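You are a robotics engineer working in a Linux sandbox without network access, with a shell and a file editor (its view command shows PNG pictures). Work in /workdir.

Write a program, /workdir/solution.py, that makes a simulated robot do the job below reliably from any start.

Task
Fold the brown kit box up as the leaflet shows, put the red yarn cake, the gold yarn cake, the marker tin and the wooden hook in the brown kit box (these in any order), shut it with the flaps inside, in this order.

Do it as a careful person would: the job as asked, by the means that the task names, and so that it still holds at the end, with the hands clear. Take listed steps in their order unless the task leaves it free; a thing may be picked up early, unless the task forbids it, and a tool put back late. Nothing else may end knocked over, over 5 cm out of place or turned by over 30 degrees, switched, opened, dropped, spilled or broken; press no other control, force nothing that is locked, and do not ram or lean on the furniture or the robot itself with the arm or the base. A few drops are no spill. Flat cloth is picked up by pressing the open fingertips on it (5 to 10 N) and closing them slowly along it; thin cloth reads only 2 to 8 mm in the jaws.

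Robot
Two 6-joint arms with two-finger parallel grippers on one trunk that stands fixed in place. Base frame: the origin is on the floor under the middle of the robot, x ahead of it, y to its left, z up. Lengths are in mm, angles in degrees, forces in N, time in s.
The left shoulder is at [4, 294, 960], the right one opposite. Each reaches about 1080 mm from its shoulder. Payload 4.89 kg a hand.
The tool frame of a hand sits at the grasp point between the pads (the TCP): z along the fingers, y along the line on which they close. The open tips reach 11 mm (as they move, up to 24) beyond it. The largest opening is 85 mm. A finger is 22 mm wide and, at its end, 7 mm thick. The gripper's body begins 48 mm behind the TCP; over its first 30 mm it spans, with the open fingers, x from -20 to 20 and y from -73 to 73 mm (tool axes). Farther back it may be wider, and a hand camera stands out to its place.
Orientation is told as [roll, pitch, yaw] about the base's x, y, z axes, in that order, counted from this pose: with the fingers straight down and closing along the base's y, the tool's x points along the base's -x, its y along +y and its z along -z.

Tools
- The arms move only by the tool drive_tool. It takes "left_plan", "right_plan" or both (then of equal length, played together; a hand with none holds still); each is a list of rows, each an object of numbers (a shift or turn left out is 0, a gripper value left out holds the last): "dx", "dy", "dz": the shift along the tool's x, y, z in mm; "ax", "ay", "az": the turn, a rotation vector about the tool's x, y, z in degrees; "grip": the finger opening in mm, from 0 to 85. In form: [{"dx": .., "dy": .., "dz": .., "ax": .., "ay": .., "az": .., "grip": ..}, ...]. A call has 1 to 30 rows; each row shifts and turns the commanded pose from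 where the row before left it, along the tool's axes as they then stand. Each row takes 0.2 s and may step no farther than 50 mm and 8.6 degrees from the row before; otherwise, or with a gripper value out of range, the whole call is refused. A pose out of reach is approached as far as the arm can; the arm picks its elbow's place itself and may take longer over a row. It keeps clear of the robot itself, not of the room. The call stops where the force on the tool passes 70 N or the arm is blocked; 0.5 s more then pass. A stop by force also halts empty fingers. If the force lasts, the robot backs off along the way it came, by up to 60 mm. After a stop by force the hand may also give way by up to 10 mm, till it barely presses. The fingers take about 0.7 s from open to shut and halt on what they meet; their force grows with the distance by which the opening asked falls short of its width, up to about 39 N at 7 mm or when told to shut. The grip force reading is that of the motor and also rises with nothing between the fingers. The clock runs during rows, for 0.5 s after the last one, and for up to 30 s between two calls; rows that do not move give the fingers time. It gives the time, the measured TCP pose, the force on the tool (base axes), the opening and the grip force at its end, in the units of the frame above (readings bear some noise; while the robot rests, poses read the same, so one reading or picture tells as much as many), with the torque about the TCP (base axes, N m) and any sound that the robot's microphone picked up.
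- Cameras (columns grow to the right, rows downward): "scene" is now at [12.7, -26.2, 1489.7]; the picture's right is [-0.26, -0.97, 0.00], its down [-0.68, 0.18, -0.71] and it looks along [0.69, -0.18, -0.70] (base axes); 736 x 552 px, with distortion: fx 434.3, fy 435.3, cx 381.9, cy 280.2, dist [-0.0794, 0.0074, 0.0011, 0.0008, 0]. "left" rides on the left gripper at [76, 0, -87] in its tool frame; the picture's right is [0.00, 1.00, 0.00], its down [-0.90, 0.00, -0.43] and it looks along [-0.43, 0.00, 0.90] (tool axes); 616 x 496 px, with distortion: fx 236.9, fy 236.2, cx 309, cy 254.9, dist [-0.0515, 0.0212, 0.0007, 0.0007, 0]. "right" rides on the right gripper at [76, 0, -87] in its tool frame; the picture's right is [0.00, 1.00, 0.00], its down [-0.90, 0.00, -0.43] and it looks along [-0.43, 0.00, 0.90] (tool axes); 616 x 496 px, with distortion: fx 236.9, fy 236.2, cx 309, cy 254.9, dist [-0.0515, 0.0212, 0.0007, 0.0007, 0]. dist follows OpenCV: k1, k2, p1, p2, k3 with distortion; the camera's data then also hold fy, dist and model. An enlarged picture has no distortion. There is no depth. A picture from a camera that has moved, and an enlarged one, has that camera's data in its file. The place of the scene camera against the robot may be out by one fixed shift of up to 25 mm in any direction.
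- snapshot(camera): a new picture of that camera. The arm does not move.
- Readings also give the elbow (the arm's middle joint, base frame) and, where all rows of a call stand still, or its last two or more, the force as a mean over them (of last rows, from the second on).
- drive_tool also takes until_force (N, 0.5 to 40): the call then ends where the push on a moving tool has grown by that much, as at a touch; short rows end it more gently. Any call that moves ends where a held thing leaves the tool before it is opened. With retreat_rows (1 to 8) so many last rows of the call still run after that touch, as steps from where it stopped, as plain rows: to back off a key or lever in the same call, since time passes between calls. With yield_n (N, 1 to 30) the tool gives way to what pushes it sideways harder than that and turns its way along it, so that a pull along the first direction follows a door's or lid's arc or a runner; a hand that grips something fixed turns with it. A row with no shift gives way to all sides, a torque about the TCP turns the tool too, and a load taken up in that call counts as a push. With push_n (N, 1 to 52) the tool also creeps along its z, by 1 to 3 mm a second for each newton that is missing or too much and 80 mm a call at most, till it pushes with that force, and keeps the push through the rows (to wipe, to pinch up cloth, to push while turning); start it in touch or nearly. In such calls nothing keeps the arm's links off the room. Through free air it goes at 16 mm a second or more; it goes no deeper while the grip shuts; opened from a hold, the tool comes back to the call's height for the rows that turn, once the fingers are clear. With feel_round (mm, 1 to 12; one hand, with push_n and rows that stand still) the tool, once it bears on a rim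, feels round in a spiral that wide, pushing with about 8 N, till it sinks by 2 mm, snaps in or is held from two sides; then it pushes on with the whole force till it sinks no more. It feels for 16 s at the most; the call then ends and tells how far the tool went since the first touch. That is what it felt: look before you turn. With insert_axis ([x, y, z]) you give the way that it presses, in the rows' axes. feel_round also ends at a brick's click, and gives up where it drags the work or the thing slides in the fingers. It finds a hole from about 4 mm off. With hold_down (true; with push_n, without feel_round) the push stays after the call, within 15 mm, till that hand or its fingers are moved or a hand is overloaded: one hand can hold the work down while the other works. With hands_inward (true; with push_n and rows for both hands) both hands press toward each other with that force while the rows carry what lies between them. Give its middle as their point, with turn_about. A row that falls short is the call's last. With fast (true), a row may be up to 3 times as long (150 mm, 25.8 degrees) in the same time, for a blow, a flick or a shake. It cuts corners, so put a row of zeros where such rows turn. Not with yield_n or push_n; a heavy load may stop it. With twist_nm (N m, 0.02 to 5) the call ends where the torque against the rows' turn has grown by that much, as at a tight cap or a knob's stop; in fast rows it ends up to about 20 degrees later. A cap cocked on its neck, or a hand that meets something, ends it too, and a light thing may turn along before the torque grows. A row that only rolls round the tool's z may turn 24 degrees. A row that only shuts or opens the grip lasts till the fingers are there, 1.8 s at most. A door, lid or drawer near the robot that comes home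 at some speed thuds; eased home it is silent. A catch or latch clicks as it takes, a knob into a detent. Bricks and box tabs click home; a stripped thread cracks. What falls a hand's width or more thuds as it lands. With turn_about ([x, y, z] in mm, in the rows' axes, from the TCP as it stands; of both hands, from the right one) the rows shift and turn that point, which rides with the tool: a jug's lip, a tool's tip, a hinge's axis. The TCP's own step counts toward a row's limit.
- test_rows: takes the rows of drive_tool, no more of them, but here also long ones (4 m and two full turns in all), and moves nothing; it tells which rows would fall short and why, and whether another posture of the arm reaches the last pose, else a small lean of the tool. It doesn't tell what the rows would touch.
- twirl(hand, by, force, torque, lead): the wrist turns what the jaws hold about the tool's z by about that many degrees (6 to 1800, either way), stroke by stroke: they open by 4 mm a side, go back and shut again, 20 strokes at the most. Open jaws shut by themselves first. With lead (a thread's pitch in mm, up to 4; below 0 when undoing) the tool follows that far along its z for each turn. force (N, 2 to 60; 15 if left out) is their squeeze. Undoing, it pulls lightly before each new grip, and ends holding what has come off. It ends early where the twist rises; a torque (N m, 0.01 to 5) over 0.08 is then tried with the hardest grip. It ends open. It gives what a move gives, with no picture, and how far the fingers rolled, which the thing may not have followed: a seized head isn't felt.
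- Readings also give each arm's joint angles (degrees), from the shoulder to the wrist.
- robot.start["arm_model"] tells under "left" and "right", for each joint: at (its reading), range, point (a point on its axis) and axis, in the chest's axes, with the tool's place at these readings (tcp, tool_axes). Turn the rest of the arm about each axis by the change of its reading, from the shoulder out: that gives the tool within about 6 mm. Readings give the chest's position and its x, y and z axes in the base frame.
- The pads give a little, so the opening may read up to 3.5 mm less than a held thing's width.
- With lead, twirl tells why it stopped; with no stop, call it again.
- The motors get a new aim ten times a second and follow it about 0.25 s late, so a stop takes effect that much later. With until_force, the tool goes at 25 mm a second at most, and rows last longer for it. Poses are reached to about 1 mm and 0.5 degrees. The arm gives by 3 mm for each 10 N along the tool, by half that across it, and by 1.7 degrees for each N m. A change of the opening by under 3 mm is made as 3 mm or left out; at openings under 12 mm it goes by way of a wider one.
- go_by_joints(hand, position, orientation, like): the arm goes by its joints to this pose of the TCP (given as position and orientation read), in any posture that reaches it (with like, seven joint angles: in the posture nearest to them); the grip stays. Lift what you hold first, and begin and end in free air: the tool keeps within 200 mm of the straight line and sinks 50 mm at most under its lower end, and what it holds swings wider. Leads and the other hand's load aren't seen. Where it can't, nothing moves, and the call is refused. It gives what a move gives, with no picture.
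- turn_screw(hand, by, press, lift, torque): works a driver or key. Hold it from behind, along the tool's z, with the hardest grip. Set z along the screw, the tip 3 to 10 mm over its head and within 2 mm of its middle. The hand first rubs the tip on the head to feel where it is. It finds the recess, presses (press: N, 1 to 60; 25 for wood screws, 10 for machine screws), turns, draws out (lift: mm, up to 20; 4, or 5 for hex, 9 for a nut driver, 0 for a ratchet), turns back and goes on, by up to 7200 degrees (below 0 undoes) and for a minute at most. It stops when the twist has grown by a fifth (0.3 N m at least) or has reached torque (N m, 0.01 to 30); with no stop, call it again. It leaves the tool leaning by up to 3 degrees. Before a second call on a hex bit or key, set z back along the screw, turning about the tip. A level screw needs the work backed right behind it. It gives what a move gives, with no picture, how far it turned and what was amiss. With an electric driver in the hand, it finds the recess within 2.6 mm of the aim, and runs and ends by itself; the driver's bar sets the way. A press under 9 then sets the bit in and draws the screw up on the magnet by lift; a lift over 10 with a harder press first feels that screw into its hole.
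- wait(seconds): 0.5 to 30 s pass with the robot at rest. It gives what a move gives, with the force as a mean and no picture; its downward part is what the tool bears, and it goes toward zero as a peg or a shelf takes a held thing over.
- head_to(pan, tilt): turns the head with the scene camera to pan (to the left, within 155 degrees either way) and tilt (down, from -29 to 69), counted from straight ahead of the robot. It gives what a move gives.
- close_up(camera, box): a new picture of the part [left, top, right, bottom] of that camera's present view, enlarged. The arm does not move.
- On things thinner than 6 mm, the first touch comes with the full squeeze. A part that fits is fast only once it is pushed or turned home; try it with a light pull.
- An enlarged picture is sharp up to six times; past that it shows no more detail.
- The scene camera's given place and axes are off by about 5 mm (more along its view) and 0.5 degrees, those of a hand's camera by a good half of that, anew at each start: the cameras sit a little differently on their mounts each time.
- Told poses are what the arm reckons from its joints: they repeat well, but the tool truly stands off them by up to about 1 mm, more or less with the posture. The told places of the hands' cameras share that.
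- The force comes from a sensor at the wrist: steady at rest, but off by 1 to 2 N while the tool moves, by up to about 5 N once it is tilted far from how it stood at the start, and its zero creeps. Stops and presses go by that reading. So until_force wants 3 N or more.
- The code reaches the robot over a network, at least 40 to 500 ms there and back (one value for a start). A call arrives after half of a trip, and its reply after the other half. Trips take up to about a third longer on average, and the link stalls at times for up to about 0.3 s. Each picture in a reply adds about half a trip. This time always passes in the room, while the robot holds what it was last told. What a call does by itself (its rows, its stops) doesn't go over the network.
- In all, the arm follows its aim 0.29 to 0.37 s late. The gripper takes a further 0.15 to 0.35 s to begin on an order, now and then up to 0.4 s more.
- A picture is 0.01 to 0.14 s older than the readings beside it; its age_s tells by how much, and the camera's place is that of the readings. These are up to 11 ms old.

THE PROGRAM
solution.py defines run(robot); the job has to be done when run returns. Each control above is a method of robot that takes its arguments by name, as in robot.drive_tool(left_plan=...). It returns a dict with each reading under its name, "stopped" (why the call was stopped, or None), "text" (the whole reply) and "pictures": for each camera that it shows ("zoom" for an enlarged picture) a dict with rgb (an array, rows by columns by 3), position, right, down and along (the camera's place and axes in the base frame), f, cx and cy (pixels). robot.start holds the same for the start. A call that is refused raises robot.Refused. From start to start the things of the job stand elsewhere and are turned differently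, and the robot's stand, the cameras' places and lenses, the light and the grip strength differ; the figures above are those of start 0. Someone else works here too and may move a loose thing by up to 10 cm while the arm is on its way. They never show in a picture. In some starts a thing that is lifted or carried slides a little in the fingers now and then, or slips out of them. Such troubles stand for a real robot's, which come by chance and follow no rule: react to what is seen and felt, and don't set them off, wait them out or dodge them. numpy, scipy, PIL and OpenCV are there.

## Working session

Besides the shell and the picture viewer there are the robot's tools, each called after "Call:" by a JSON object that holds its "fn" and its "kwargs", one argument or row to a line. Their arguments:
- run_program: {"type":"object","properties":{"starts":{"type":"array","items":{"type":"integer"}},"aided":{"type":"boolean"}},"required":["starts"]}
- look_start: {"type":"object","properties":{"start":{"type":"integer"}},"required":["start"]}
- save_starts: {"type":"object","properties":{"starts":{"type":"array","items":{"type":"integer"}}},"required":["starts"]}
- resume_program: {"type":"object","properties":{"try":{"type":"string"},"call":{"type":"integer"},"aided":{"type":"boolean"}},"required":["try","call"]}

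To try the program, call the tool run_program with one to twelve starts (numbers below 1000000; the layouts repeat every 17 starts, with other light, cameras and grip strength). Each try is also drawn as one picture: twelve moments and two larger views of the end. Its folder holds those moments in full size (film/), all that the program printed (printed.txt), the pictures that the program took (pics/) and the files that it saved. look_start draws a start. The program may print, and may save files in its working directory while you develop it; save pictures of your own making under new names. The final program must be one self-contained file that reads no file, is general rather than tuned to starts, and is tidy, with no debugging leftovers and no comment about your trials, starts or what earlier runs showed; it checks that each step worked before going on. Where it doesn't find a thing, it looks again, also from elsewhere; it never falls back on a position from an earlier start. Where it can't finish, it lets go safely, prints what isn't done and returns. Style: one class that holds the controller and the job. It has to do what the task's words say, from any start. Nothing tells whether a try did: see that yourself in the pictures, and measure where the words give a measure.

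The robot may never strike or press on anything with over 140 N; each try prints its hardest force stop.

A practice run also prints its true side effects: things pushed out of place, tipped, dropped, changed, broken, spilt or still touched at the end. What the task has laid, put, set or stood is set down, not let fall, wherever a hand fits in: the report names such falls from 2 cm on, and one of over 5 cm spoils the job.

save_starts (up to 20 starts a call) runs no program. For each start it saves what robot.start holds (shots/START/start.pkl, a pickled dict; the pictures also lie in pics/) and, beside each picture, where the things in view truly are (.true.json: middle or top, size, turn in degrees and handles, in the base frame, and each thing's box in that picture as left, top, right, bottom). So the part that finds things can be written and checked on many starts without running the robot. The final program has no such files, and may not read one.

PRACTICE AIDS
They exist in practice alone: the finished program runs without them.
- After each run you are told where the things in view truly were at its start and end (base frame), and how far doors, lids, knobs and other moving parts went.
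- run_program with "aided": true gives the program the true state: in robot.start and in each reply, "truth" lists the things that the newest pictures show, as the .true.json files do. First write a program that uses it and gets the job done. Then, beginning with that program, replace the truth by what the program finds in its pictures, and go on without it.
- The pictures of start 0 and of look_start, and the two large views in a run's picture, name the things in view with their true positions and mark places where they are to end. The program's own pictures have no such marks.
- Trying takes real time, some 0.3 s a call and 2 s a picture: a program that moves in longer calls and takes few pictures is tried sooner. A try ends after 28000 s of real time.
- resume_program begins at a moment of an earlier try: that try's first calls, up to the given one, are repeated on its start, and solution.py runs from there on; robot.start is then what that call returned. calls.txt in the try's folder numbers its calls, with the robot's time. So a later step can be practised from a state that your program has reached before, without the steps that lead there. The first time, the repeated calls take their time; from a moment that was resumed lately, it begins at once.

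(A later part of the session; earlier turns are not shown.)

```bash
cd /workdir; ls; wc -l src/* dev/*.py; cat mk
```

```text
__pycache__
dev
geo.py
mk
pics
pr
runs
sheet
shots
show_truth.py
solution.py
src
start0
   99 src/a_head.py
  135 src/b_motion.py
  199 src/c_vision.py
  259 src/d_fold.py
   52 src/f_shut.py
   13 src/z_job.py
   17 dev/e1.py
   22 dev/e10.py
   13 dev/e11.py
   21 dev/e12.py
   21 dev/e13.py
   17 dev/e2.py
   29 dev/e3.py
   22 dev/e4.py
   12 dev/e5.py
   17 dev/e6.py
   11 dev/e7.py
   15 dev/e8.py
    8 dev/e9.py
   56 dev/harness.py
  350 dev/lib.py
   22 dev/off.py
   17 dev/stats.py
    8 dev/t1.py
   18 dev/top.py
   29 dev/v2.py
 1482 total
#!/usr/bin/env python3
"""mk [final] | mk [run-number first-step] [--last step] [--extra file]"""
import sys,glob,base64,pickle,py_compile
a=sys.argv[1:]; opt={}
while len(a)>1 and a[-2].startswith('--'): opt[a[-2][2:]]=a[-1]; a=a[:-2]
s=''.join(open(p).read() for p in sorted(glob.glob('/workdir/src/*.py')))
if a!=['final']:
    st=first=None
    if a:
        d=glob.glob(f'/workdir/runs/{int(a[0]):03d}_*')[0]; first=a[1]; raw=open(f'{d}/state_{first}.pkl','rb').read()
        st=base64.b64encode(raw).decode(); print(d.split('/')[-1],'call',pickle.loads(raw)['n'])
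    s+=open('/workdir/dev/harness.py').read()+f'STATE={st!r}\nFIRST={first!r}\nLAST={opt.get("last")!r}\n'
    if 'extra' in opt: s+=open('/workdir/dev/'+opt['extra']).read()
open('/workdir/solution.py','w').write(s); py_compile.compile('/workdir/solution.py',doraise=True)
```

```bash
cd /workdir; cat src/a_head.py src/b_motion.py
```

```text
"""Folds the kit box, packs the crochet kit into it and shuts it.

Lengths are in mm, angles in degrees and forces in N. Most poses are given in the box frame: its
origin is on the table under the middle of the box's floor, u runs across the blank away from the
robot, v runs along the blank towards the lid, and z is up.
"""
import math

import cv2
import numpy as np
from scipy.spatial.transform import Rotation

HANDS = ('left', 'right')
U, V, Z = np.eye(3)
SIDES = {'near': -1, 'far': 1}
CARD = 3.0
WALL = 54.0
TABLE_THICKNESS = 32.0
PAD_WIDTH, PAD_DEPTH = 22.0, 6.5
GIVE = 0.4
RESTING = {'left': (400, 480, 1000), 'right': (330, -560, 1000)}


def vec(*values):
    return np.array(values, float)


def turn(axis, degrees):
    return Rotation.from_rotvec(np.asarray(axis, float) * math.radians(degrees)).as_matrix()


def cos_sin(degrees):
    return math.cos(math.radians(degrees)), math.sin(math.radians(degrees))


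def attitude(yaw=0, lean=0, towards=V):
    """Tool axes with the fingers down, rolled by yaw, and the wrist leant towards a direction."""
    return turn(np.cross(Z, towards), lean) @ turn(Z, yaw) @ np.diag([-1.0, 1.0, -1.0])


def fingertip(opening=0, x=0, y=0):
    """A point level with the fingertips, in the tool frame."""
    return vec(x, y, np.interp(opening, (0, 20, 40, 60, 85), (24, 23.5, 21.5, 18, 11)))


def blank_panels():
    """name: (parent, a point of the crease, the way out from it, convex outline), lying flat."""
    def band(start, end, start_half, end_half):
        return [(-start_half, start), (start_half, start), (end_half, end), (-end_half, end)]

    def mirrored(outline, su, sv=1):
        return [(su * u, sv * v) for u, v in outline]

    side = [(96.5, -75), (148, -75), (148, 75), (96.5, 75)]
    ear = [(99, 75), (146.5, 75), (146.5, 113), (137, 133), (99, 133)]
    tab = [(34, -184.2), (70, -184.2), (68, -187.3), (36, -187.3)]
    wing = [(92, 134), (101, 136), (109, 141.5), (119, 152), (128, 166), (136.5, 182),
            (136.5, 249), (92, 265)]
    panels = {
        'floor': (None, (0, 0), V, band(-76.5, 76.5, 96.5, 96.5)),
        'front wall': ('floor', (0, -76.5), -V, band(-76.5, -127.5, 97, 97)),
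        'wall top': ('front wall', (0, -127.5), -V, band(-127.5, -134.5, 94.5, 94.5)),
        'inner wall': ('wall top', (0, -134.5), -V, band(-134.5, -184.2, 94.5, 92)),
        'back wall': ('floor', (0, 76.5), V, band(76.5, 127.5, 97, 97)),
        'lid': ('back wall', (0, 127.5), V, band(127.5, 270.5, 92.5, 92.5)),
        'flap': ('lid', (0, 270.5), V, band(270.5, 314, 88, 77)),
    }
    for name, su in SIDES.items():
        panels[f'{name} side'] = ('floor', (su * 96.5, 0), su * U, mirrored(side, su))
        panels[f'{name} wing'] = ('lid', (su * 92, 215), su * U, mirrored(wing, su))
        panels[f'{name} tab'] = ('inner wall', (0, -184.2), -V, mirrored(tab, su))
        for end, sv in (('front', -1), ('back', 1)):
            panels[f'{name} {end} ear'] = (f'{name} side', (0, sv * 73.3), sv * V,
                                           mirrored(ear, su, sv))
    return panels


PANELS = blank_panels()


class Setback(Exception):
    """A step could not be done."""


class KitPacker:
    def __init__(self, robot):
        self.robot = robot
        self.reading = robot.start
        self.aim = {hand: self.measured(hand) for hand in HANDS}
        self.opening = {hand: self.reading[f'{hand}_grip_width'] for hand in HANDS}
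        self.pinning = set()
        self.place = np.zeros(3)
        self.folds = {}
        self.table_z = 740.0
        self.table_corner = None
        self.camera_fix = {camera: np.zeros(6) for camera in ('scene',) + HANDS}
        self.overview = None
        self.sounds = ''

    # ---------------------------------------------------------------- arms

    def call(self, control, **arguments):
        reply = getattr(self.robot, control)(**arguments)
        if 'left_position' in reply:
            self.reading = reply
        self.sounds += str(reply.get('heard') or '')
        return reply

    def measured(self, hand):
        tilt = Rotation.from_euler('xyz', self.reading[f'{hand}_orientation'], degrees=True)
        return vec(*self.reading[f'{hand}_position']), tilt.as_matrix() @ attitude()

    def force(self, hand):
        """The force on a tool, in the box frame."""
        return vec(*self.reading[f'{hand}_contact_force']) @ self.frame

    def where(self, hand, point):
        """Where a point of the tool is, in the box frame."""
        position, axes = self.measured(hand)
        return self.to_box(position + axes @ point)

    def pose(self, at, axes, point=None, opening=0):
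        """The TCP pose that puts a point of the tool (else its tip) at a point of the box frame."""
        axes = self.frame @ axes
        return self.to_base(at) - axes @ (fingertip(opening) if point is None else point), axes, opening

    def shifted(self, hand, shift):
        position, axes = self.aim[hand]
        return position + self.frame @ shift, axes, self.opening[hand]

    def plan(self, ways, step, swing):
        """Cuts the hands' ways into equally many poses that are no more than a row apart."""
        poses, last = {hand: [] for hand in ways}, dict(self.aim)
        for goals in zip(*ways.values()):
            legs = {hand: (goal[0] - last[hand][0], Rotation.from_matrix(last[hand][1].T @ goal[1]).as_rotvec(True))
                    for hand, goal in zip(ways, goals)}
            count = math.ceil(max(max(np.linalg.norm(shift) / step, np.linalg.norm(spin) / swing, 0.5)
                                  for shift, spin in legs.values()) - 1e-6)
            for hand, goal in zip(ways, goals):
                (position, axes), (shift, spin) = last[hand][:2], legs[hand]
                poses[hand] += [(position + shift * k / count, axes @ turn(spin, k / count), goal[2])
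                                for k in range(1, count + 1)]
                last[hand] = goal
        return poses

    def rows(self, hand, poses):
        rows = []
        for position, axes, opening in poses:
            last_position, last_axes = self.aim[hand]
            spin = Rotation.from_matrix(last_axes.T @ axes).as_rotvec(True)
            row = dict(zip(('dx', 'dy', 'dz', 'ax', 'ay', 'az'),
                           map(float, (*(position - last_position) @ last_axes, *spin))))
            if opening != self.opening[hand]:
                row['grip'] = float(opening)
            self.aim[hand], self.opening[hand] = (position, axes), opening
            rows.append(row)
        return rows

    def drive(self, ways, step=30, swing=7, **options):
        """Moves the hands through their poses together. Returns why it stopped early, if it did."""
        self.pinning -= set(ways)
        poses = self.plan(ways, step, swing)
        for first in range(0, len(next(iter(poses.values()))), 30):
            plans = {f'{hand}_plan': self.rows(hand, poses[hand][first:first + 30]) for hand in ways}
            stopped = self.call('drive_tool', **plans, **options)['stopped']
            if stopped:
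                self.aim.update({hand: self.measured(hand) for hand in HANDS if hand not in self.pinning})
                if 'as much as was asked' in stopped:
                    return 'touch'
                if 'left the tool' in stopped:
                    return 'slip'
                raise Setback(f'an arm was stopped ({stopped})')
            if 'push_n' in options:
                for hand in ways:
                    position, axes = self.measured(hand)
                    self.aim[hand] = position - GIVE * self.frame @ self.force(hand), axes
        return None

    def move(self, hand, *poses, **options):
        return self.drive({hand: poses}, **options)

    def pause(self, hand, rows=2, **options):
        return self.move(hand, *[self.shifted(hand, vec(0, 0, 0))] * rows, **options)

    def grip(self, hand, opening):
        self.move(hand, *[(*self.aim[hand], opening)] * 2)

    def push(self, hand, way, force, shifts, **options):
        """Keeps pushing along a direction of the box frame while the hand makes the shifts."""
        axis = (self.frame @ way) @ self.aim[hand][1]
        poses = [self.shifted(hand, shift) for shift in np.cumsum(shifts, 0)]
        self.move(hand, *poses, push_n=force, insert_axis=[float(x) for x in axis], **options)

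    def settle(self, hand, pose):
        """Goes to a pose in free air and takes out what the arm misses it by."""
        self.move(hand, pose, pose)
        self.aim[hand] = self.measured(hand)
        if np.linalg.norm(self.aim[hand][0] - pose[0]) > 12:
            raise Setback(f'the {hand} arm cannot reach a pose')
        self.move(hand, pose)

    def over(self, hand, pose, height):
        """The way to above a pose, with the TCP at least so high over the table."""
        start = (*self.aim[hand], self.opening[hand])
        way = [(position + Z * max(self.table_z + height - position[2], 0), axes, opening)
               for position, axes, opening in (start, pose)]
        if start[1][:, 0] @ pose[1][:, 0] < -0.4:
            way.insert(1, ((way[0][0] + way[1][0]) / 2, self.frame @ attitude(), pose[2]))
        return way

    def approach(self, hand, pose, height=115):
        self.move(hand, *self.over(hand, pose, height))
        self.settle(hand, pose)

    def rest(self, *hands):
        """Takes hands out of the way and out of the scene camera's view."""
        for hand in hands:
            self.move(hand, *self.over(hand, (vec(*RESTING[hand]), attitude(), 0), 170), step=45, swing=8)
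            self.aim[hand] = self.measured(hand)

    def touch_down(self, hand, at, axes, point=None, opening=0, doubt=7):
        """Lowers a point of the tool onto a surface expected at a point. Returns its true height."""
        self.approach(hand, self.pose(at + doubt * Z, axes, point, opening))
        if self.move(hand, self.pose(at - doubt * Z, axes, point, opening), step=2.5, until_force=3) != 'touch':
            raise Setback('a finger found nothing to touch')
        return self.where(hand, fingertip(opening) if point is None else point)[2]

    def pin(self, hand, at, axes, force, point=None):
        """Holds the card down on the table until this hand is moved again."""
        self.touch_down(hand, at, axes, point)
        against_sag = -U * force / 36
        self.push(hand, -Z, force, [0 * U] * 3 + [against_sag] * 3 + [0 * U], hold_down=True)
        self.pinning.add(hand)
```

```bash
cd /workdir; cat src/c_vision.py
```

```text
    # ---------------------------------------------------------------- cameras

    def picture(self, camera, box=None):
        if box is None:
            return self.as_view(camera, self.call('snapshot', camera=camera)['pictures'][camera])
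        return self.as_view(camera, self.call('close_up', camera=camera, box=box)['pictures']['zoom'])

    @staticmethod
    def as_view(camera, shot):
        """A picture as log colour ratios, which shade hardly changes, with its camera's data."""
        logs = np.log(cv2.GaussianBlur(shot['rgb'].astype(np.float32), (0, 0), 0.7) + 4)
        return {'camera': camera, 'logs': logs, 'warmth': logs[..., 0] - logs[..., 2],
                'position': np.asarray(shot['position'], float),
                'axes': np.column_stack([shot['right'], shot['down'], shot['along']]),
                'focal': vec(shot['f'], shot.get('fy', shot['f'])),
                'centre': vec(shot['cx'], shot['cy']), 'dist': shot.get('dist', np.zeros(5))}

    def close_up(self, points, margin):
        """The scene camera's enlarged view of some points of the base frame."""
        rows, columns = self.overview['warmth'].shape
        size = vec(columns, rows)
        seen = self.pixels(self.overview, self.rays(self.overview, points))
        low, high = seen.min(0) - margin, seen.max(0) + margin
        half = size / 2 * np.clip(((high - low) / size).max(), 1 / 6, 1)
        middle = np.clip((low + high) / 2, half, size - half)
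        return self.picture('scene', [round(x) for x in (*(middle - half), *(middle + half))])

    def camera_pose(self, view):
        fix = self.camera_fix[view['camera']]
        return view['position'] + view['axes'] @ fix[:3], view['axes'] @ turn(fix[3:], 1)

    def rays(self, view, points):
        position, axes = self.camera_pose(view)
        local = (points - position) @ axes
        return local[..., :2] / np.maximum(local[..., 2:], 1)

    @staticmethod
    def pixels(view, rays):
        k1, k2, p1, p2 = view['dist'][:4]
        a, b = rays[..., 0], rays[..., 1]
        r2 = a * a + b * b
        radial = 1 + k1 * r2 + k2 * r2 * r2
        bent = np.stack([a * radial + 2 * p1 * a * b + p2 * (r2 + 2 * a * a),
                         b * radial + p1 * (r2 + 2 * b * b) + 2 * p2 * a * b], -1)
        return view['centre'] + view['focal'] * bent

    def sample(self, view, layer, rays):
        """Values of a picture's layer along a grid of rays; NaN outside the picture."""
        at = self.pixels(view, rays).astype(np.float32)
        return cv2.remap(view[layer], at, None, cv2.INTER_LINEAR, borderValue=(np.nan,) * 3)

    def plan_view(self, view, layer, low, high, pitch, height=0.0):
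        """The picture laid on a level plane, rows along x and columns along y, and its points."""
        x, y = np.meshgrid(*(np.arange(a, b, pitch) for a, b in zip(low, high)), indexing='ij')
        points = np.stack([x, y, np.full_like(x, self.table_z + height, float)], -1)
        return self.sample(view, layer, self.rays(view, points)), points

    # ---------------------------------------------------------------- the box in the pictures

    @property
    def frame(self):
        return turn(Z, self.place[2])

    def to_base(self, points):
        return np.asarray(points, float) @ self.frame.T + vec(*self.place[:2], self.table_z)

    def to_box(self, points):
        return (points - vec(*self.place[:2], self.table_z)) @ self.frame

    def shape(self, **changed):
        """The corners of each panel in the box frame, folded as the box is believed to be."""
        folds = {**self.folds, **changed}
        placed, corners = {None: (np.eye(3), np.zeros(3))}, {}
        for name, (parent, crease, out, outline) in PANELS.items():
            pivot = vec(*crease, CARD / 2)
            fold = turn(np.cross(out, Z), folds.get(name, 0))
            axes, shift = placed[parent]
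            placed[name] = axes @ fold, axes @ (pivot - fold @ pivot) + shift
            flat = np.array([(u, v, z) for z in (0, CARD) for u, v in outline])
            corners[name] = flat @ placed[name][0].T + placed[name][1]
        return corners

    def outline(self, view):
        """Points along the box's silhouette, with their outward normals in the picture."""
        hulls, points, normals = [], [], []
        for corners in self.shape().values():
            rays = self.rays(view, self.to_base(corners))
            order = cv2.convexHull(rays.astype(np.float32), returnPoints=False).ravel()
            along = rays[np.roll(order, -1)] - rays[order]
            out = along[:, ::-1] * (1, -1) / np.linalg.norm(along, axis=1, keepdims=True)
            hulls.append((out, (out * rays[order]).sum(1)))
            for a, b, normal in zip(corners[order], corners[np.roll(order, -1)], out):
                count = int(np.linalg.norm(b - a) / 4)
                points += [a + (b - a) * k / count for k in range(1, count)]
                normals += [normal] * max(count - 1, 0)
        points, normals = np.array(points), np.array(normals)
        world = self.to_base(points)
        depths = np.linalg.norm(world - view['position'], axis=1)
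        rays = self.rays(view, world)
        clear = np.ones(len(points), bool)
        for gap in (0.2, 4):
            beside = rays + normals * (gap / depths)[:, None]
            for out, level in hulls:
                clear &= (beside @ out.T > level).any(1)
        return points[clear], normals[clear], depths[clear]

    def find_edges(self, view, reach):
        """Where the card ends, near each point of the silhouette, and what share of them was found."""
        points, normals, depths = self.outline(view)
        rays = self.rays(view, self.to_base(points))
        pixel = 1 / view['focal'][0]
        half = math.ceil(2 * reach / depths.min() / pixel) + 5
        offsets = np.arange(-half, half + 1) * pixel / 2
        profiles = self.sample(view, 'warmth', rays[:, None] + offsets[:, None] * normals[:, None])
        weights = vec(1, 2, 2, 1, 0, -1, -2, -2, -1) / 6
        drops = np.nan_to_num(np.lib.stride_tricks.sliding_window_view(profiles, 9, 1) @ weights)
        best = drops.argmax(1)
        rows = np.arange(len(best))
        before, peak, after = (drops[rows, np.clip(best + k, 0, drops.shape[1] - 1)] for k in (-1, 0, 1))
        found = (peak > 0.18) & (peak > before) & (peak > after)
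        shift = offsets[best + 4] + (after - before) / np.maximum(2 * peak - before - after, 1e-6) * pixel / 4
        levels = (rays * normals).sum(1) + shift
        return points[found], normals[found], depths[found], levels[found], len(points)

    def fit(self, views, reaches, cameras=()):
        """Shifts the box, and the named cameras, until its silhouette lies on the edges in the
        views. Returns the share of the silhouette that then agrees with them."""
        spreads = {'scene': (15, 15, 15, 0.5, 0.5, 0.5), 'left': (3, 3, 3, 0.3, 0.3, 0.3)}
        stiffness = np.concatenate([np.zeros(3)] + [1 / vec(*spreads[name]) ** 2 for name in cameras])
        values = np.concatenate([self.place] + [self.camera_fix[name] for name in cameras])

        def misfit(trial):
            self.place = trial[:3].copy()
            for k, name in enumerate(cameras):
                self.camera_fix[name] = trial[3 + 6 * k:9 + 6 * k].copy()
            return np.concatenate([((self.rays(view, self.to_base(points)) * normals).sum(1) - levels) * depths
                                   for view, (points, normals, depths, levels, _) in zip(views, edges)])

        for reach in reaches:
            edges = [self.find_edges(view, reach) for view in views]
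            slopes = np.column_stack([(misfit(values + step) - misfit(values - step)) / 0.02
                                      for step in 0.01 * np.eye(len(values))])
            for scale in (reach, reach / 2, reach / 4, reach / 6, reach / 6):
                errors = misfit(values)
                weighted = slopes.T / (1 + (errors / scale) ** 2) ** 2
                values = values - np.linalg.solve(weighted @ slopes + np.diag(stiffness + 1e-3),
                                                  weighted @ errors + stiffness * values)
            errors = misfit(values)
        return (np.abs(errors) < 1.5).sum() / sum(edge[4] for edge in edges)

    def search(self, view, yaws):
        """Puts the box where its silhouette best parts warm card from the cooler table."""
        pitch, half = 5, 75
        warmth, points = self.plan_view(view, 'warmth', (100, -1000), (1500, 850), pitch)
        warmth = np.nan_to_num(warmth, nan=float(np.nanmedian(warmth)))
        eye = self.camera_pose(view)[0] - vec(*self.place[:2], self.table_z)
        shape, best = self.shape(), -np.inf
        for yaw in yaws:
            mask = np.zeros((2 * half + 1,) * 2, np.uint8)
            for corners in shape.values():
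                corners = corners @ turn(Z, yaw).T
                cells = (eye + (corners - eye) * eye[2] / (eye[2] - corners[:, 2:]))[:, 1::-1] / pitch + half
                cv2.fillConvexPoly(mask, cv2.convexHull(np.round(cells).astype(np.int32)), 1)
            inner = mask - cv2.erode(mask, None, iterations=4)
            outer = cv2.dilate(mask, None, iterations=4) - mask
            template = (inner / inner.sum() - outer / outer.sum()).astype(np.float32)
            _, score, _, (column, row) = cv2.minMaxLoc(cv2.matchTemplate(warmth, template, cv2.TM_CCORR))
            if score > best:
                best, self.place = score, vec(*points[row + half, column + half, :2], yaw)

    def box_view(self):
        return self.close_up(self.to_base(np.vstack(list(self.shape().values()))), 10)

    def locate(self, cameras=()):
        """Measures where the box is now; searches the whole table if it is not where it was."""
        if self.fit([self.box_view()], (12, 6, 3), cameras) > 0.3:
            return
        for _ in range(2):
            self.search(self.picture('scene'), self.place[2] + np.arange(-48, 49, 4))
            if self.fit([self.box_view()], (20, 10, 5, 3), cameras) > 0.3:
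                return
            for hand in HANDS:
                if hand not in self.pinning:
                    self.rest(hand)
        raise Setback('the box cannot be seen clearly')

    def find_table_corner(self, view):
        """The x of the table's front edge and the y of its left edge."""
        x, y = self.place[:2]
        warmth, points = self.plan_view(view, 'warmth', (x - 400, y - 500), (x + 250, y + 600), 2)
        blue = cv2.morphologyEx((warmth < np.nanpercentile(warmth, 20) + 0.22).astype(np.uint8),
                                cv2.MORPH_OPEN, np.ones((3, 3)))
        _, labels, stats, _ = cv2.connectedComponentsWithStats(blue)
        table = np.isin(labels, 1 + np.flatnonzero(stats[1:, cv2.CC_STAT_AREA] > 2500))
        left = np.percentile([points[0, row, 1].max() for row in table if row.any()], 80) + 1
        skirt = np.percentile([points[column, 0, 0].min() for column in table.T if column.any()], 35)
        eye = self.camera_pose(view)[0]
        return vec(skirt + (skirt - eye[0]) * TABLE_THICKNESS / (eye[2] - self.table_z), left)
```

```bash
cd /workdir; cat src/d_fold.py src/f_shut.py src/z_job.py dev/harness.py
```

```text
    # ---------------------------------------------------------------- laying the blank ready

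    def find_blank(self):
        self.rest(*HANDS)
        for pan, tilt in ((-8, 46), (10, 46), (-28, 46)):
            self.call('head_to', pan=pan, tilt=tilt)
            self.call('wait', seconds=0.5)
            self.overview = self.picture('scene')
            self.search(self.overview, range(-180, 180, 4))
            if self.fit([self.overview], (20, 10, 5), ['scene']) > 0.6:
                return
        raise Setback('the flat box was not found')

    def square_up(self):
        """Slides the blank to the table's corner, where both arms reach round it and the near
        side, the near wing and the end of the lid stand out over the edge."""
        for tries in range(6):
            self.locate(['scene'])
            self.table_corner = self.find_table_corner(self.overview)
            goal = vec(*(self.table_corner + (118, -243)), 0)
            if tries and (np.abs(goal - self.place) < (5, 5, 1.5)).all():
                return
            self.slide_blank(goal)
        raise Setback('the flat box could not be slid into place')

    def slide_blank(self, goal):
        spots = {'left': vec(0, 150, CARD), 'right': vec(0, -110, CARD)}
        heights = [self.touch_down(hand, spots[hand], attitude(), doubt=12) for hand in HANDS]
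        self.table_z += np.mean(heights) - CARD
        pressed = {hand: self.where(hand, fingertip()) - 3 * Z for hand in HANDS}
        start, ways = self.place, {hand: [] for hand in HANDS}
        for share in (0, 0, 0.2, 0.4, 0.6, 0.8, 1, 1):
            self.place = start + (goal - start) * (share, min(2 * share, 1), share)
            for hand in HANDS:
                ways[hand].append(self.pose(pressed[hand], attitude()))
        self.drive(ways, step=10, swing=2)
        self.drive({hand: [self.shifted(hand, rise * Z) for rise in (6, 40)] for hand in HANDS})
        self.rest(*HANDS)

    def calibrate(self):
        """Ties the scene camera to the arms. The left camera looks at the blank from opposite
        sides, so that its own mounting error drops out."""
        views = [self.box_view()]
        for v, yaw, height in ((220, -90, 230), (20, -90, 180), (60, 0, 260), (60, 90, 230)):
            self.move('left', *self.over('left', self.pose((0, v, height), attitude(yaw), opening=85), 200))
            self.call('wait', seconds=0.5)
            views.append(self.picture('left'))
        if self.fit(views[1:], (30, 15, 8), ['left']) < 0.4 or self.fit(views, (30, 15, 6, 3), ['scene', 'left']) < 0.5:
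            raise Setback('the cameras do not agree on where the flat box is')

    # ---------------------------------------------------------------- folding

    @staticmethod
    def hinge(name):
        """A panel's crease point, the way out from it and the panel's length."""
        _, crease, out, outline = PANELS[name]
        return vec(*crease, CARD / 2), out, max((np.array(outline) - crease) @ out[:2])

    def break_crease(self, name, yaw, force, overhanging):
        """Presses a fingertip against the edge of a flat panel and draws it up by friction, far
        enough that it stays raised. Returns whether the panel came along."""
        hand = 'left'
        crease, out, length = self.hinge(name)
        axes = attitude(yaw, 6, -out)
        edge = fingertip(x=-PAD_WIDTH / 2 * np.sign(axes[:, 0] @ out))

        def at(reach, rise):
            return self.pose(crease + reach * out + rise * Z, axes, edge)

        if overhanging:
            self.approach(hand, at(length + 7, 5))
            level = -4
        else:
            level = self.touch_down(hand, (crease + (length + 7) * out) * (1, 1, 0), axes, edge) - 0.7
        self.move(hand, at(length + 7, level - crease[2]), at(length + 2, level - crease[2]))
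        self.push(hand, -out, force, [0 * Z] * 4)
        slack = (self.where(hand, edge) - crease) @ out - length
        rises = np.linspace(0, length / 2, math.ceil(length / 5) + 1)
        self.push(hand, -out, force, [rises[1] * Z + back * out for back in np.diff(np.sqrt(length ** 2 - rises ** 2))])
        position, aimed = self.aim[hand]
        arm = self.to_box(position + aimed @ edge) - crease - slack * out
        radius, angle = math.hypot(arm @ out, arm[2]), math.degrees(math.atan2(arm[2], arm @ out))

        def on_arc(degrees, reach):
            c, s = cos_sin(degrees)
            return at(slack + reach * c, reach * s)

        self.move(hand, *[on_arc(degrees, radius) for degrees in np.linspace(angle, 65, 6)[1:]])
        pressed = self.force(hand)
        self.move(hand, on_arc(55, radius), on_arc(45, radius), on_arc(40, length + 15), on_arc(52, length + 30))
        return (pressed - self.force(hand)) @ out > 2

    def bend(self, hand, name, start, end, seconds, yaw=0, lean=0, along=0):
        """Pushes a raised panel over from behind and holds it there, so that its crease sets."""
        crease, out, length = self.hinge(name)
        axes = attitude(yaw, lean, -out)
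        edge = fingertip(x=-PAD_WIDTH / 2 * np.sign(axes[:, 0] @ out))

        def at(degrees, away=0):
            c, s = cos_sin(degrees)
            if degrees <= 96:
                reach, rise = length * c + 1.5 * s + 12 * math.tan(math.radians(lean)), length * s - 12
            else:
                reach, rise = (length - 12) * c + 1.5 * s, (length - 12) * s - 1.5 * c
            return self.pose(crease + along * V + (reach + away) * out + max(rise, 1.5) * Z, axes, edge)

        angles = [*range(start, min(end, 95), 13), *np.linspace(min(end, 100), end, math.ceil(max(end - 100, 0) / 11) + 1)]
        self.approach(hand, at(start, 6))
        self.move(hand, *map(at, angles))
        if seconds:
            self.call('wait', seconds=seconds)
        self.move(hand, *[at(degrees) for degrees in angles[-2::-1] if degrees > 50], at(50))

    def fold_up(self, name, end, seconds, stays_at, yaw=0, force=13, overhanging=False):
        for _ in range(4):
            self.locate()
            if self.break_crease(name, yaw, force, overhanging):
                self.bend('left', name, 20, end, seconds, yaw)
                self.folds[name] = stays_at
                return
            self.rest('left')
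        raise Setback(f'the {name} could not be lifted')

    def fold_ear(self, hand, side, end, degrees):
        """Sweeps an ear round with a fingertip near its foot, well past square."""
        su, sv = SIDES[side], 1 if end == 'back' else -1
        corners = np.array([(i * x, j * y, 0) for x, y in ((11, 6.5), (7.5, 13)) for i in (-1, 1) for j in (-1, 1)])

        def at(angle):
            c, s = cos_sin(angle)
            along, behind = vec(-su * s, sv * c, 0), vec(su * c, sv * s, 0)
            tip = vec(su * 96.5, sv * 73.3, 12) + 46 * along + (CARD / 2 + max(corners @ behind)) * behind
            return self.pose(tip, attitude())

        self.approach(hand, at(-22))
        self.move(hand, *map(at, np.linspace(-10, degrees, 14)))
        self.call('wait', seconds=2)
        self.move(hand, *map(at, np.linspace(degrees - 15, 70, 7)))
        self.folds[f'{side} {end} ear'] = 90

    def fold_sides(self):
        self.pin('right', vec(0, -45, CARD), attitude(90, 35, -V), 35, fingertip(x=PAD_WIDTH / 2))
        for side in SIDES:
            self.fold_up(f'{side} side', 146, 4, 83, overhanging=side == 'near')

    def fold_ears(self):
        self.locate()
        for side in SIDES:
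            self.fold_ear('left', side, 'back', 158)
        self.rest('left', 'right')
        self.pin('left', vec(0, 40, CARD), attitude(0, 40, V), 35, fingertip(y=PAD_DEPTH))
        self.locate()
        for side in SIDES:
            self.fold_ear('right', side, 'front', 165)
        for side in reversed(SIDES):
            self.bend('right', f'{side} side', 40, 93, 0, lean=10 * (side == 'far'), along=-45)

    def raise_front(self):
        """Walks two fingertips up the long front panel's edge, then pushes it upright.

        One finger lifts the edge as far as friction lets it; the other then takes over from lower
        down, where it has the panel's underside before it. Returns whether the panel came along."""
        hand, opening, length = 'right', 40, 107.7
        first, second = (fingertip(opening, -PAD_WIDTH / 2, y * (opening / 2 + PAD_DEPTH)) for y in (1, -1))
        axes = turn(Z, -6) @ attitude(90, 4, V)
        end = vec(-first[1], -76.5 - length, 0)

        def aimed(point):
            return self.to_box(self.aim[hand][0] + self.aim[hand][1] @ point)

        level = self.touch_down(hand, end - 7 * V, axes, first, opening) - 0.7
        self.move(hand, *[self.pose(end - gap * V + level * Z, axes, first, opening) for gap in (7, 2)])
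        self.push(hand, V, 9, [0 * Z] * 4)
        self.push(hand, V, 9, [2.5 * Z + 0.12 * k * V for k in range(8)])
        pivot, axes = aimed(first), turn(V, 15) @ axes
        self.move(hand, self.pose(pivot, axes, first, opening), swing=3)
        square = self.pose(pivot, turn(Z, 6) @ axes, first, opening)
        axes = turn(Z, 12) @ axes
        self.move(hand, square, self.pose(self.to_box(square[0] + square[1] @ second), axes, second, opening), swing=2)
        for k in range(5):
            self.push(hand, V, 5.5, [3 * Z + (0.9 + 0.5 * k) * V] * 4)
        u, v, z = self.where(hand, second)
        if not 92 < math.hypot(v + 76.5, z) < 112:
            return False
        self.move(hand, *[self.pose((u, -78 - length * c, length * s - 11.5), axes, second, opening)
                          for c, s in map(cos_sin, (60, 75, 88))], step=10)
        self.move(hand, self.pose((0, -150, 110), axes, opening=opening))
        return True

    def roll_front(self):
        """Rolls the inner wall over the ears with one finger while the other backs the front wall,
        pinches the two walls together and presses the tabs into their slots."""
        hand, opening, length = 'right', 40, 107.7

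        def at(v, z, width=opening):
            return self.pose((0, v, z), attitude(), opening=width)

        self.move(hand, at(-210, 110), *[at(-91 - opening / 2 - length * c, length * s - 11.5)
                                         for c, s in map(cos_sin, (35, 45, 60, 70, 80, 90))])
        self.move(hand, *[at(-83 - opening / 2 + 44 * s - 1.5 * c, 52.5 + 44 * c + 1.5 * s)
                          for c, s in map(cos_sin, (10, 20, 35, 50, 65, 80, 90))], step=4)
        self.move(hand, at(-59, 22), step=3)
        for v, z, width in ((-62.5, 22, 32), (-66.5, 22, 24), (-69.5, 22, 18), (-72, 22, 13), (-66, 22, 28),
                            (-66, 9, 28), (-69, 9, 18), (-70, 9, 12), (-72, 9, 0), (-72, 9, 30)):
            self.move(hand, *[at(v, z, width)] * 3)
        self.touch_down(hand, vec(0, -73, WALL), attitude(), doubt=12)
        for force in (8, 30):
            self.push(hand, -Z, force, [0 * Z] * 6)

    def lock_front(self):
        for _ in range(4):
            self.locate()
            if self.raise_front():
                break
            self.rest('right')
        else:
            raise Setback('the front wall could not be lifted')
        self.sounds = ''
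        self.roll_front()
        self.rest('right')
        self.folds.update({name: 90 for name in ('front wall', 'wall top', 'inner wall', 'near side', 'far side')})
        self.locate()

    def crease_lid(self):
        """The wings are set square, so that they will pass the side walls. The flap is left
        springy: it holds the lid shut by pressing on the front wall from inside."""
        self.rest('left')
        self.pin('right', vec(0, 160, CARD), attitude(90, 35, -V), 35, fingertip(x=PAD_WIDTH / 2))
        self.fold_up('flap', 112, 2, 62, yaw=-90, force=17, overhanging=True)
        for side in SIDES:
            self.fold_up(f'{side} wing', 175, 3, 96, overhanging=side == 'near')
        self.rest('left')

    @staticmethod
    def on_lid(back, lid, reach, off=CARD / 2):
        """A point outside the lid, so far from its crease, for given folds of back wall and lid."""
        wall, top = (vec(0, *cos_sin(degrees)) for degrees in (back, back + lid))
        return vec(0, 76.5, CARD / 2) + 51 * wall + reach * top + off * np.cross(top, U)

    def raise_lid(self):
        """Takes the lid from under its overhanging end and stands the back wall up."""
        edge = fingertip(x=-PAD_WIDTH / 2)

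        def at(back, lid, reach, lean):
            return self.pose(self.on_lid(back, lid, reach), attitude(-90, lean), edge)

        self.pin('right', vec(0, -20, CARD), attitude(90, 30, -V), 20, fingertip(x=PAD_WIDTH / 2))
        self.locate()
        self.approach('left', self.pose((0, 315, -12), attitude(-90, 60), edge))
        self.move('left', self.pose((0, 256, -12), attitude(-90, 60), edge), step=15)
        self.move('left', *[at(*stage) for stage in ((0, 0, 128, 60), (5, 3, 128, 60), (12, 8, 126, 60), (20, 12, 124, 57), (30, 15, 120, 52),
                                                     (45, 15, 115, 45), (60, 15, 112, 38), (75, 15, 110, 30), (90, 18, 110, 25))], step=14)
        self.call('wait', seconds=3)
        self.move('left', *[at(*stage) for stage in ((80, 12, 110, 25), (65, 8, 110, 30), (50, 5, 110, 35), (35, 0, 110, 40))],
                  self.pose((0, 320, 80), attitude(-90, 40), edge), step=15)
        self.rest('left', 'right')
        self.folds.update({'back wall': 43, 'lid': 4})
        self.locate()

    # ---------------------------------------------------------------- shutting

    def behind_lid(self, back, lid, reach, lean, opening, gap=0):
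        """The left hand's pose with its front finger on the outside of the lid."""
        axes = attitude(0, lean)
        spot = self.on_lid(back, lid, reach, CARD / 2 + gap)
        normal = self.on_lid(back, lid, reach, 1) - self.on_lid(back, lid, reach, 0)
        tip = fingertip(opening, y=-opening / 2)
        corners = [tip, tip - (0, PAD_DEPTH, 0), tip - (0, 2 * PAD_DEPTH, PAD_DEPTH)]
        return self.pose(spot, axes, min(corners, key=lambda corner: axes @ corner @ normal), opening)

    def astride(self, ajar):
        """The left hand's pose with one finger behind the back wall and the other on the lid."""
        opening, heel, reach = 76, vec(0, 79, 40), 70
        for _ in range(8):
            chord = self.on_lid(90, 90 - ajar, reach) - heel
            reach += opening - np.linalg.norm(chord)
        lean = math.degrees(math.atan2(chord[2], -chord[1]))
        return self.pose(heel, attitude(0, lean), fingertip(opening, y=opening / 2), opening)

    def follow(self, hand, *poses, **options):
        """Goes through poses while the other hand has the box between its fingers. That counts as
        a grip, and the robot halts whenever one of them comes off; such halts mean nothing here."""
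        for pose in poses:
            for _ in range(4):
                if self.move(hand, pose, **options) != 'slip':
                    break

    def shut_lid(self):
        """The left hand brings the lid down and backs the box while the right tucks the flap in."""
        self.locate()
        self.pin('right', vec(0, -78, WALL), attitude(90, 40, -V), 15, fingertip(x=-5))
        self.locate()
        ready = self.behind_lid(30, 0, 110, 70, 0, gap=15)
        self.approach('left', (ready[0] + self.frame @ (100 * V), *ready[1:]))
        self.move('left', ready, *[self.behind_lid(*stage) for stage in (
            (45, 4, 105, 68, 0), (60, 8, 100, 60, 0), (75, 12, 90, 55, 0), (90, 18, 85, 50, 0),
            (90, 30, 80, 45, 20), (90, 42, 75, 40, 45), (90, 54, 72, 38, 76))], step=15)
        self.follow('left', self.astride(28), step=6)
        edge, upright = fingertip(x=-PAD_WIDTH / 2), attitude(90, 5, -V)
        self.follow('right', self.shifted('right', vec(0, -8, 6)), self.shifted('right', vec(0, -38, 16)))
        self.settle('right', self.pose((0, -108, 84), upright, edge))
        self.follow('right', *[self.pose((0, v, z), upright, edge) for v, z in ((-84, 81), (-76, 73), (-68, 66), (-61, 61))], step=6)
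        self.follow('left', *map(self.astride, (22, 17, 12)), step=5, swing=2)
        self.follow('right', self.pose((0, -72, 63), upright, edge), self.pose((0, -130, 110), upright, edge))
        self.follow('left', *map(self.astride, (6, -0.5)), step=5, swing=2)
        self.call('wait', seconds=3)
        self.follow('left', self.shifted('left', vec(0, 4, 4)), self.shifted('left', vec(0, 20, 35)))
        self.rest('left', 'right')
        self.folds.update({'back wall': 89, 'lid': 91, 'flap': 90})
        self.locate()

    # ---------------------------------------------------------------- the job

    def steps(self):
        return [self.find_blank, self.square_up, self.calibrate, self.fold_sides, self.fold_ears,
                self.lock_front, self.crease_lid, self.raise_lid, self.shut_lid]

    def run(self):
        for step in self.steps():
            step()


def run(robot):
    KitPacker(robot).run()


# ======== development harness
import pickle, base64, traceback, sys as _sys
np.set_printoptions(precision=1, suppress=True, linewidth=250)
_log=open('log.txt','w',buffering=1)
def log(*a): _log.write(' '.join(map(str,a))+'\n')
SH={'left side':'LS','right side':'RS','left front ear':'LF','right front ear':'RF','left back ear':'LB','right back ear':'RB','front wall':'FW','wall top':'WT','inner wall':'IW','back wall':'BW','lid':'LID','lid flap':'FL','left lid wing':'LW','right lid wing':'RW'}
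KEEP=('aim','opening','pinning','place','folds','table_z','table_corner','camera_fix','sounds','packed')
class Dev(KitPacker):
    n=0
    def __init__(s,robot):
        s.T={}; s.shown={}; super().__init__(robot)
    def caller(s):
        f=_sys._getframe(2); o=[]
        while f:
            if f.f_code.co_name not in ('call','drive','move','run','stage','<module>','pause','follow','wrap') and f.f_code.co_filename==Dev.caller.__code__.co_filename: o.append(f.f_code.co_name)
            f=f.f_back
        return '<'.join(o[:2])
    def call(s,control,**k):
        s.n+=1; r=super().call(control,**k); ch=''
        for t in r.get('truth') or []:
            s.T[t['name']]=t; key=SH.get(t['name'][14:])
            if key and abs(s.shown.get(key,0)-t['now'])>=1.5: s.shown[key]=t['now']; ch+=f" {key}={t['now']:.0f}"
        o=f"{s.n} {s.caller()}"
        if control=='drive_tool':
            for h in HANDS:
                if h+'_plan' in k:
                    g=s.reading[h+'_grip_width']
                    o+=f" {h[0].upper()}{s.where(h,fingertip(g))} F{s.force(h)}"+(f" g{g:.0f}" if g>1 else '')
        else: o+=' '+control
        if r.get('stopped'): o+=' STOP '+('touch' if 'as much as' in r['stopped'] else r['stopped'][:70])
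        if r.get('heard'): o+=f" HEARD {r['heard']}"
        log(o+ch); return r
    def fit(s,views,reaches,cameras=()):
        p=s.place.copy(); q=super().fit(views,reaches,cameras); b=s.T.get('brown kit box')
        log(f"  FIT {q:.2f} place{s.place} moved{s.place-p}",f"err{s.place-vec(*b['centre'][:2],b['yaw'])}" if b else '',*[f'{c}{s.camera_fix[c]}' for c in cameras])
        s.note('fit',dict(share=q)); return q
    def note(s,kind,extra):
        with open('notes.pkl','ab') as f: pickle.dump(dict(kind=kind,n=s.n,who=s.caller(),T=s.T,shown=s.shown,**{k:getattr(s,k,None) for k in KEEP},**extra),f)
    def stage(s,step):
        st={k:getattr(s,k) for k in KEEP if hasattr(s,k)}; st['n']=s.n; st['shown']=s.shown
        pickle.dump(st,open(f'state_{step.__name__}.pkl','wb')); log(f"== {step.__name__} call {s.n} t={s.reading['t']:.0f}",' '.join(f'{k}={v:.0f}' for k,v in s.shown.items()))
        step()
def run(robot):
    d=Dev(robot); steps=d.steps(); names=[x.__name__ for x in steps]
    if STATE:
        for k,v in pickle.loads(base64.b64decode(STATE)).items(): setattr(d,k,v)
        d.overview=d.picture('scene')
    try:
        for x in steps[names.index(FIRST) if FIRST else 0:names.index(LAST)+1 if LAST else None]: d.stage(x)
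        d.stage(lambda:None)
    except Exception:
        log('FAILED',traceback.format_exc()[-900:]); print(traceback.format_exc()[-300:])
        try: d.box_view()
        except Exception: pass
```

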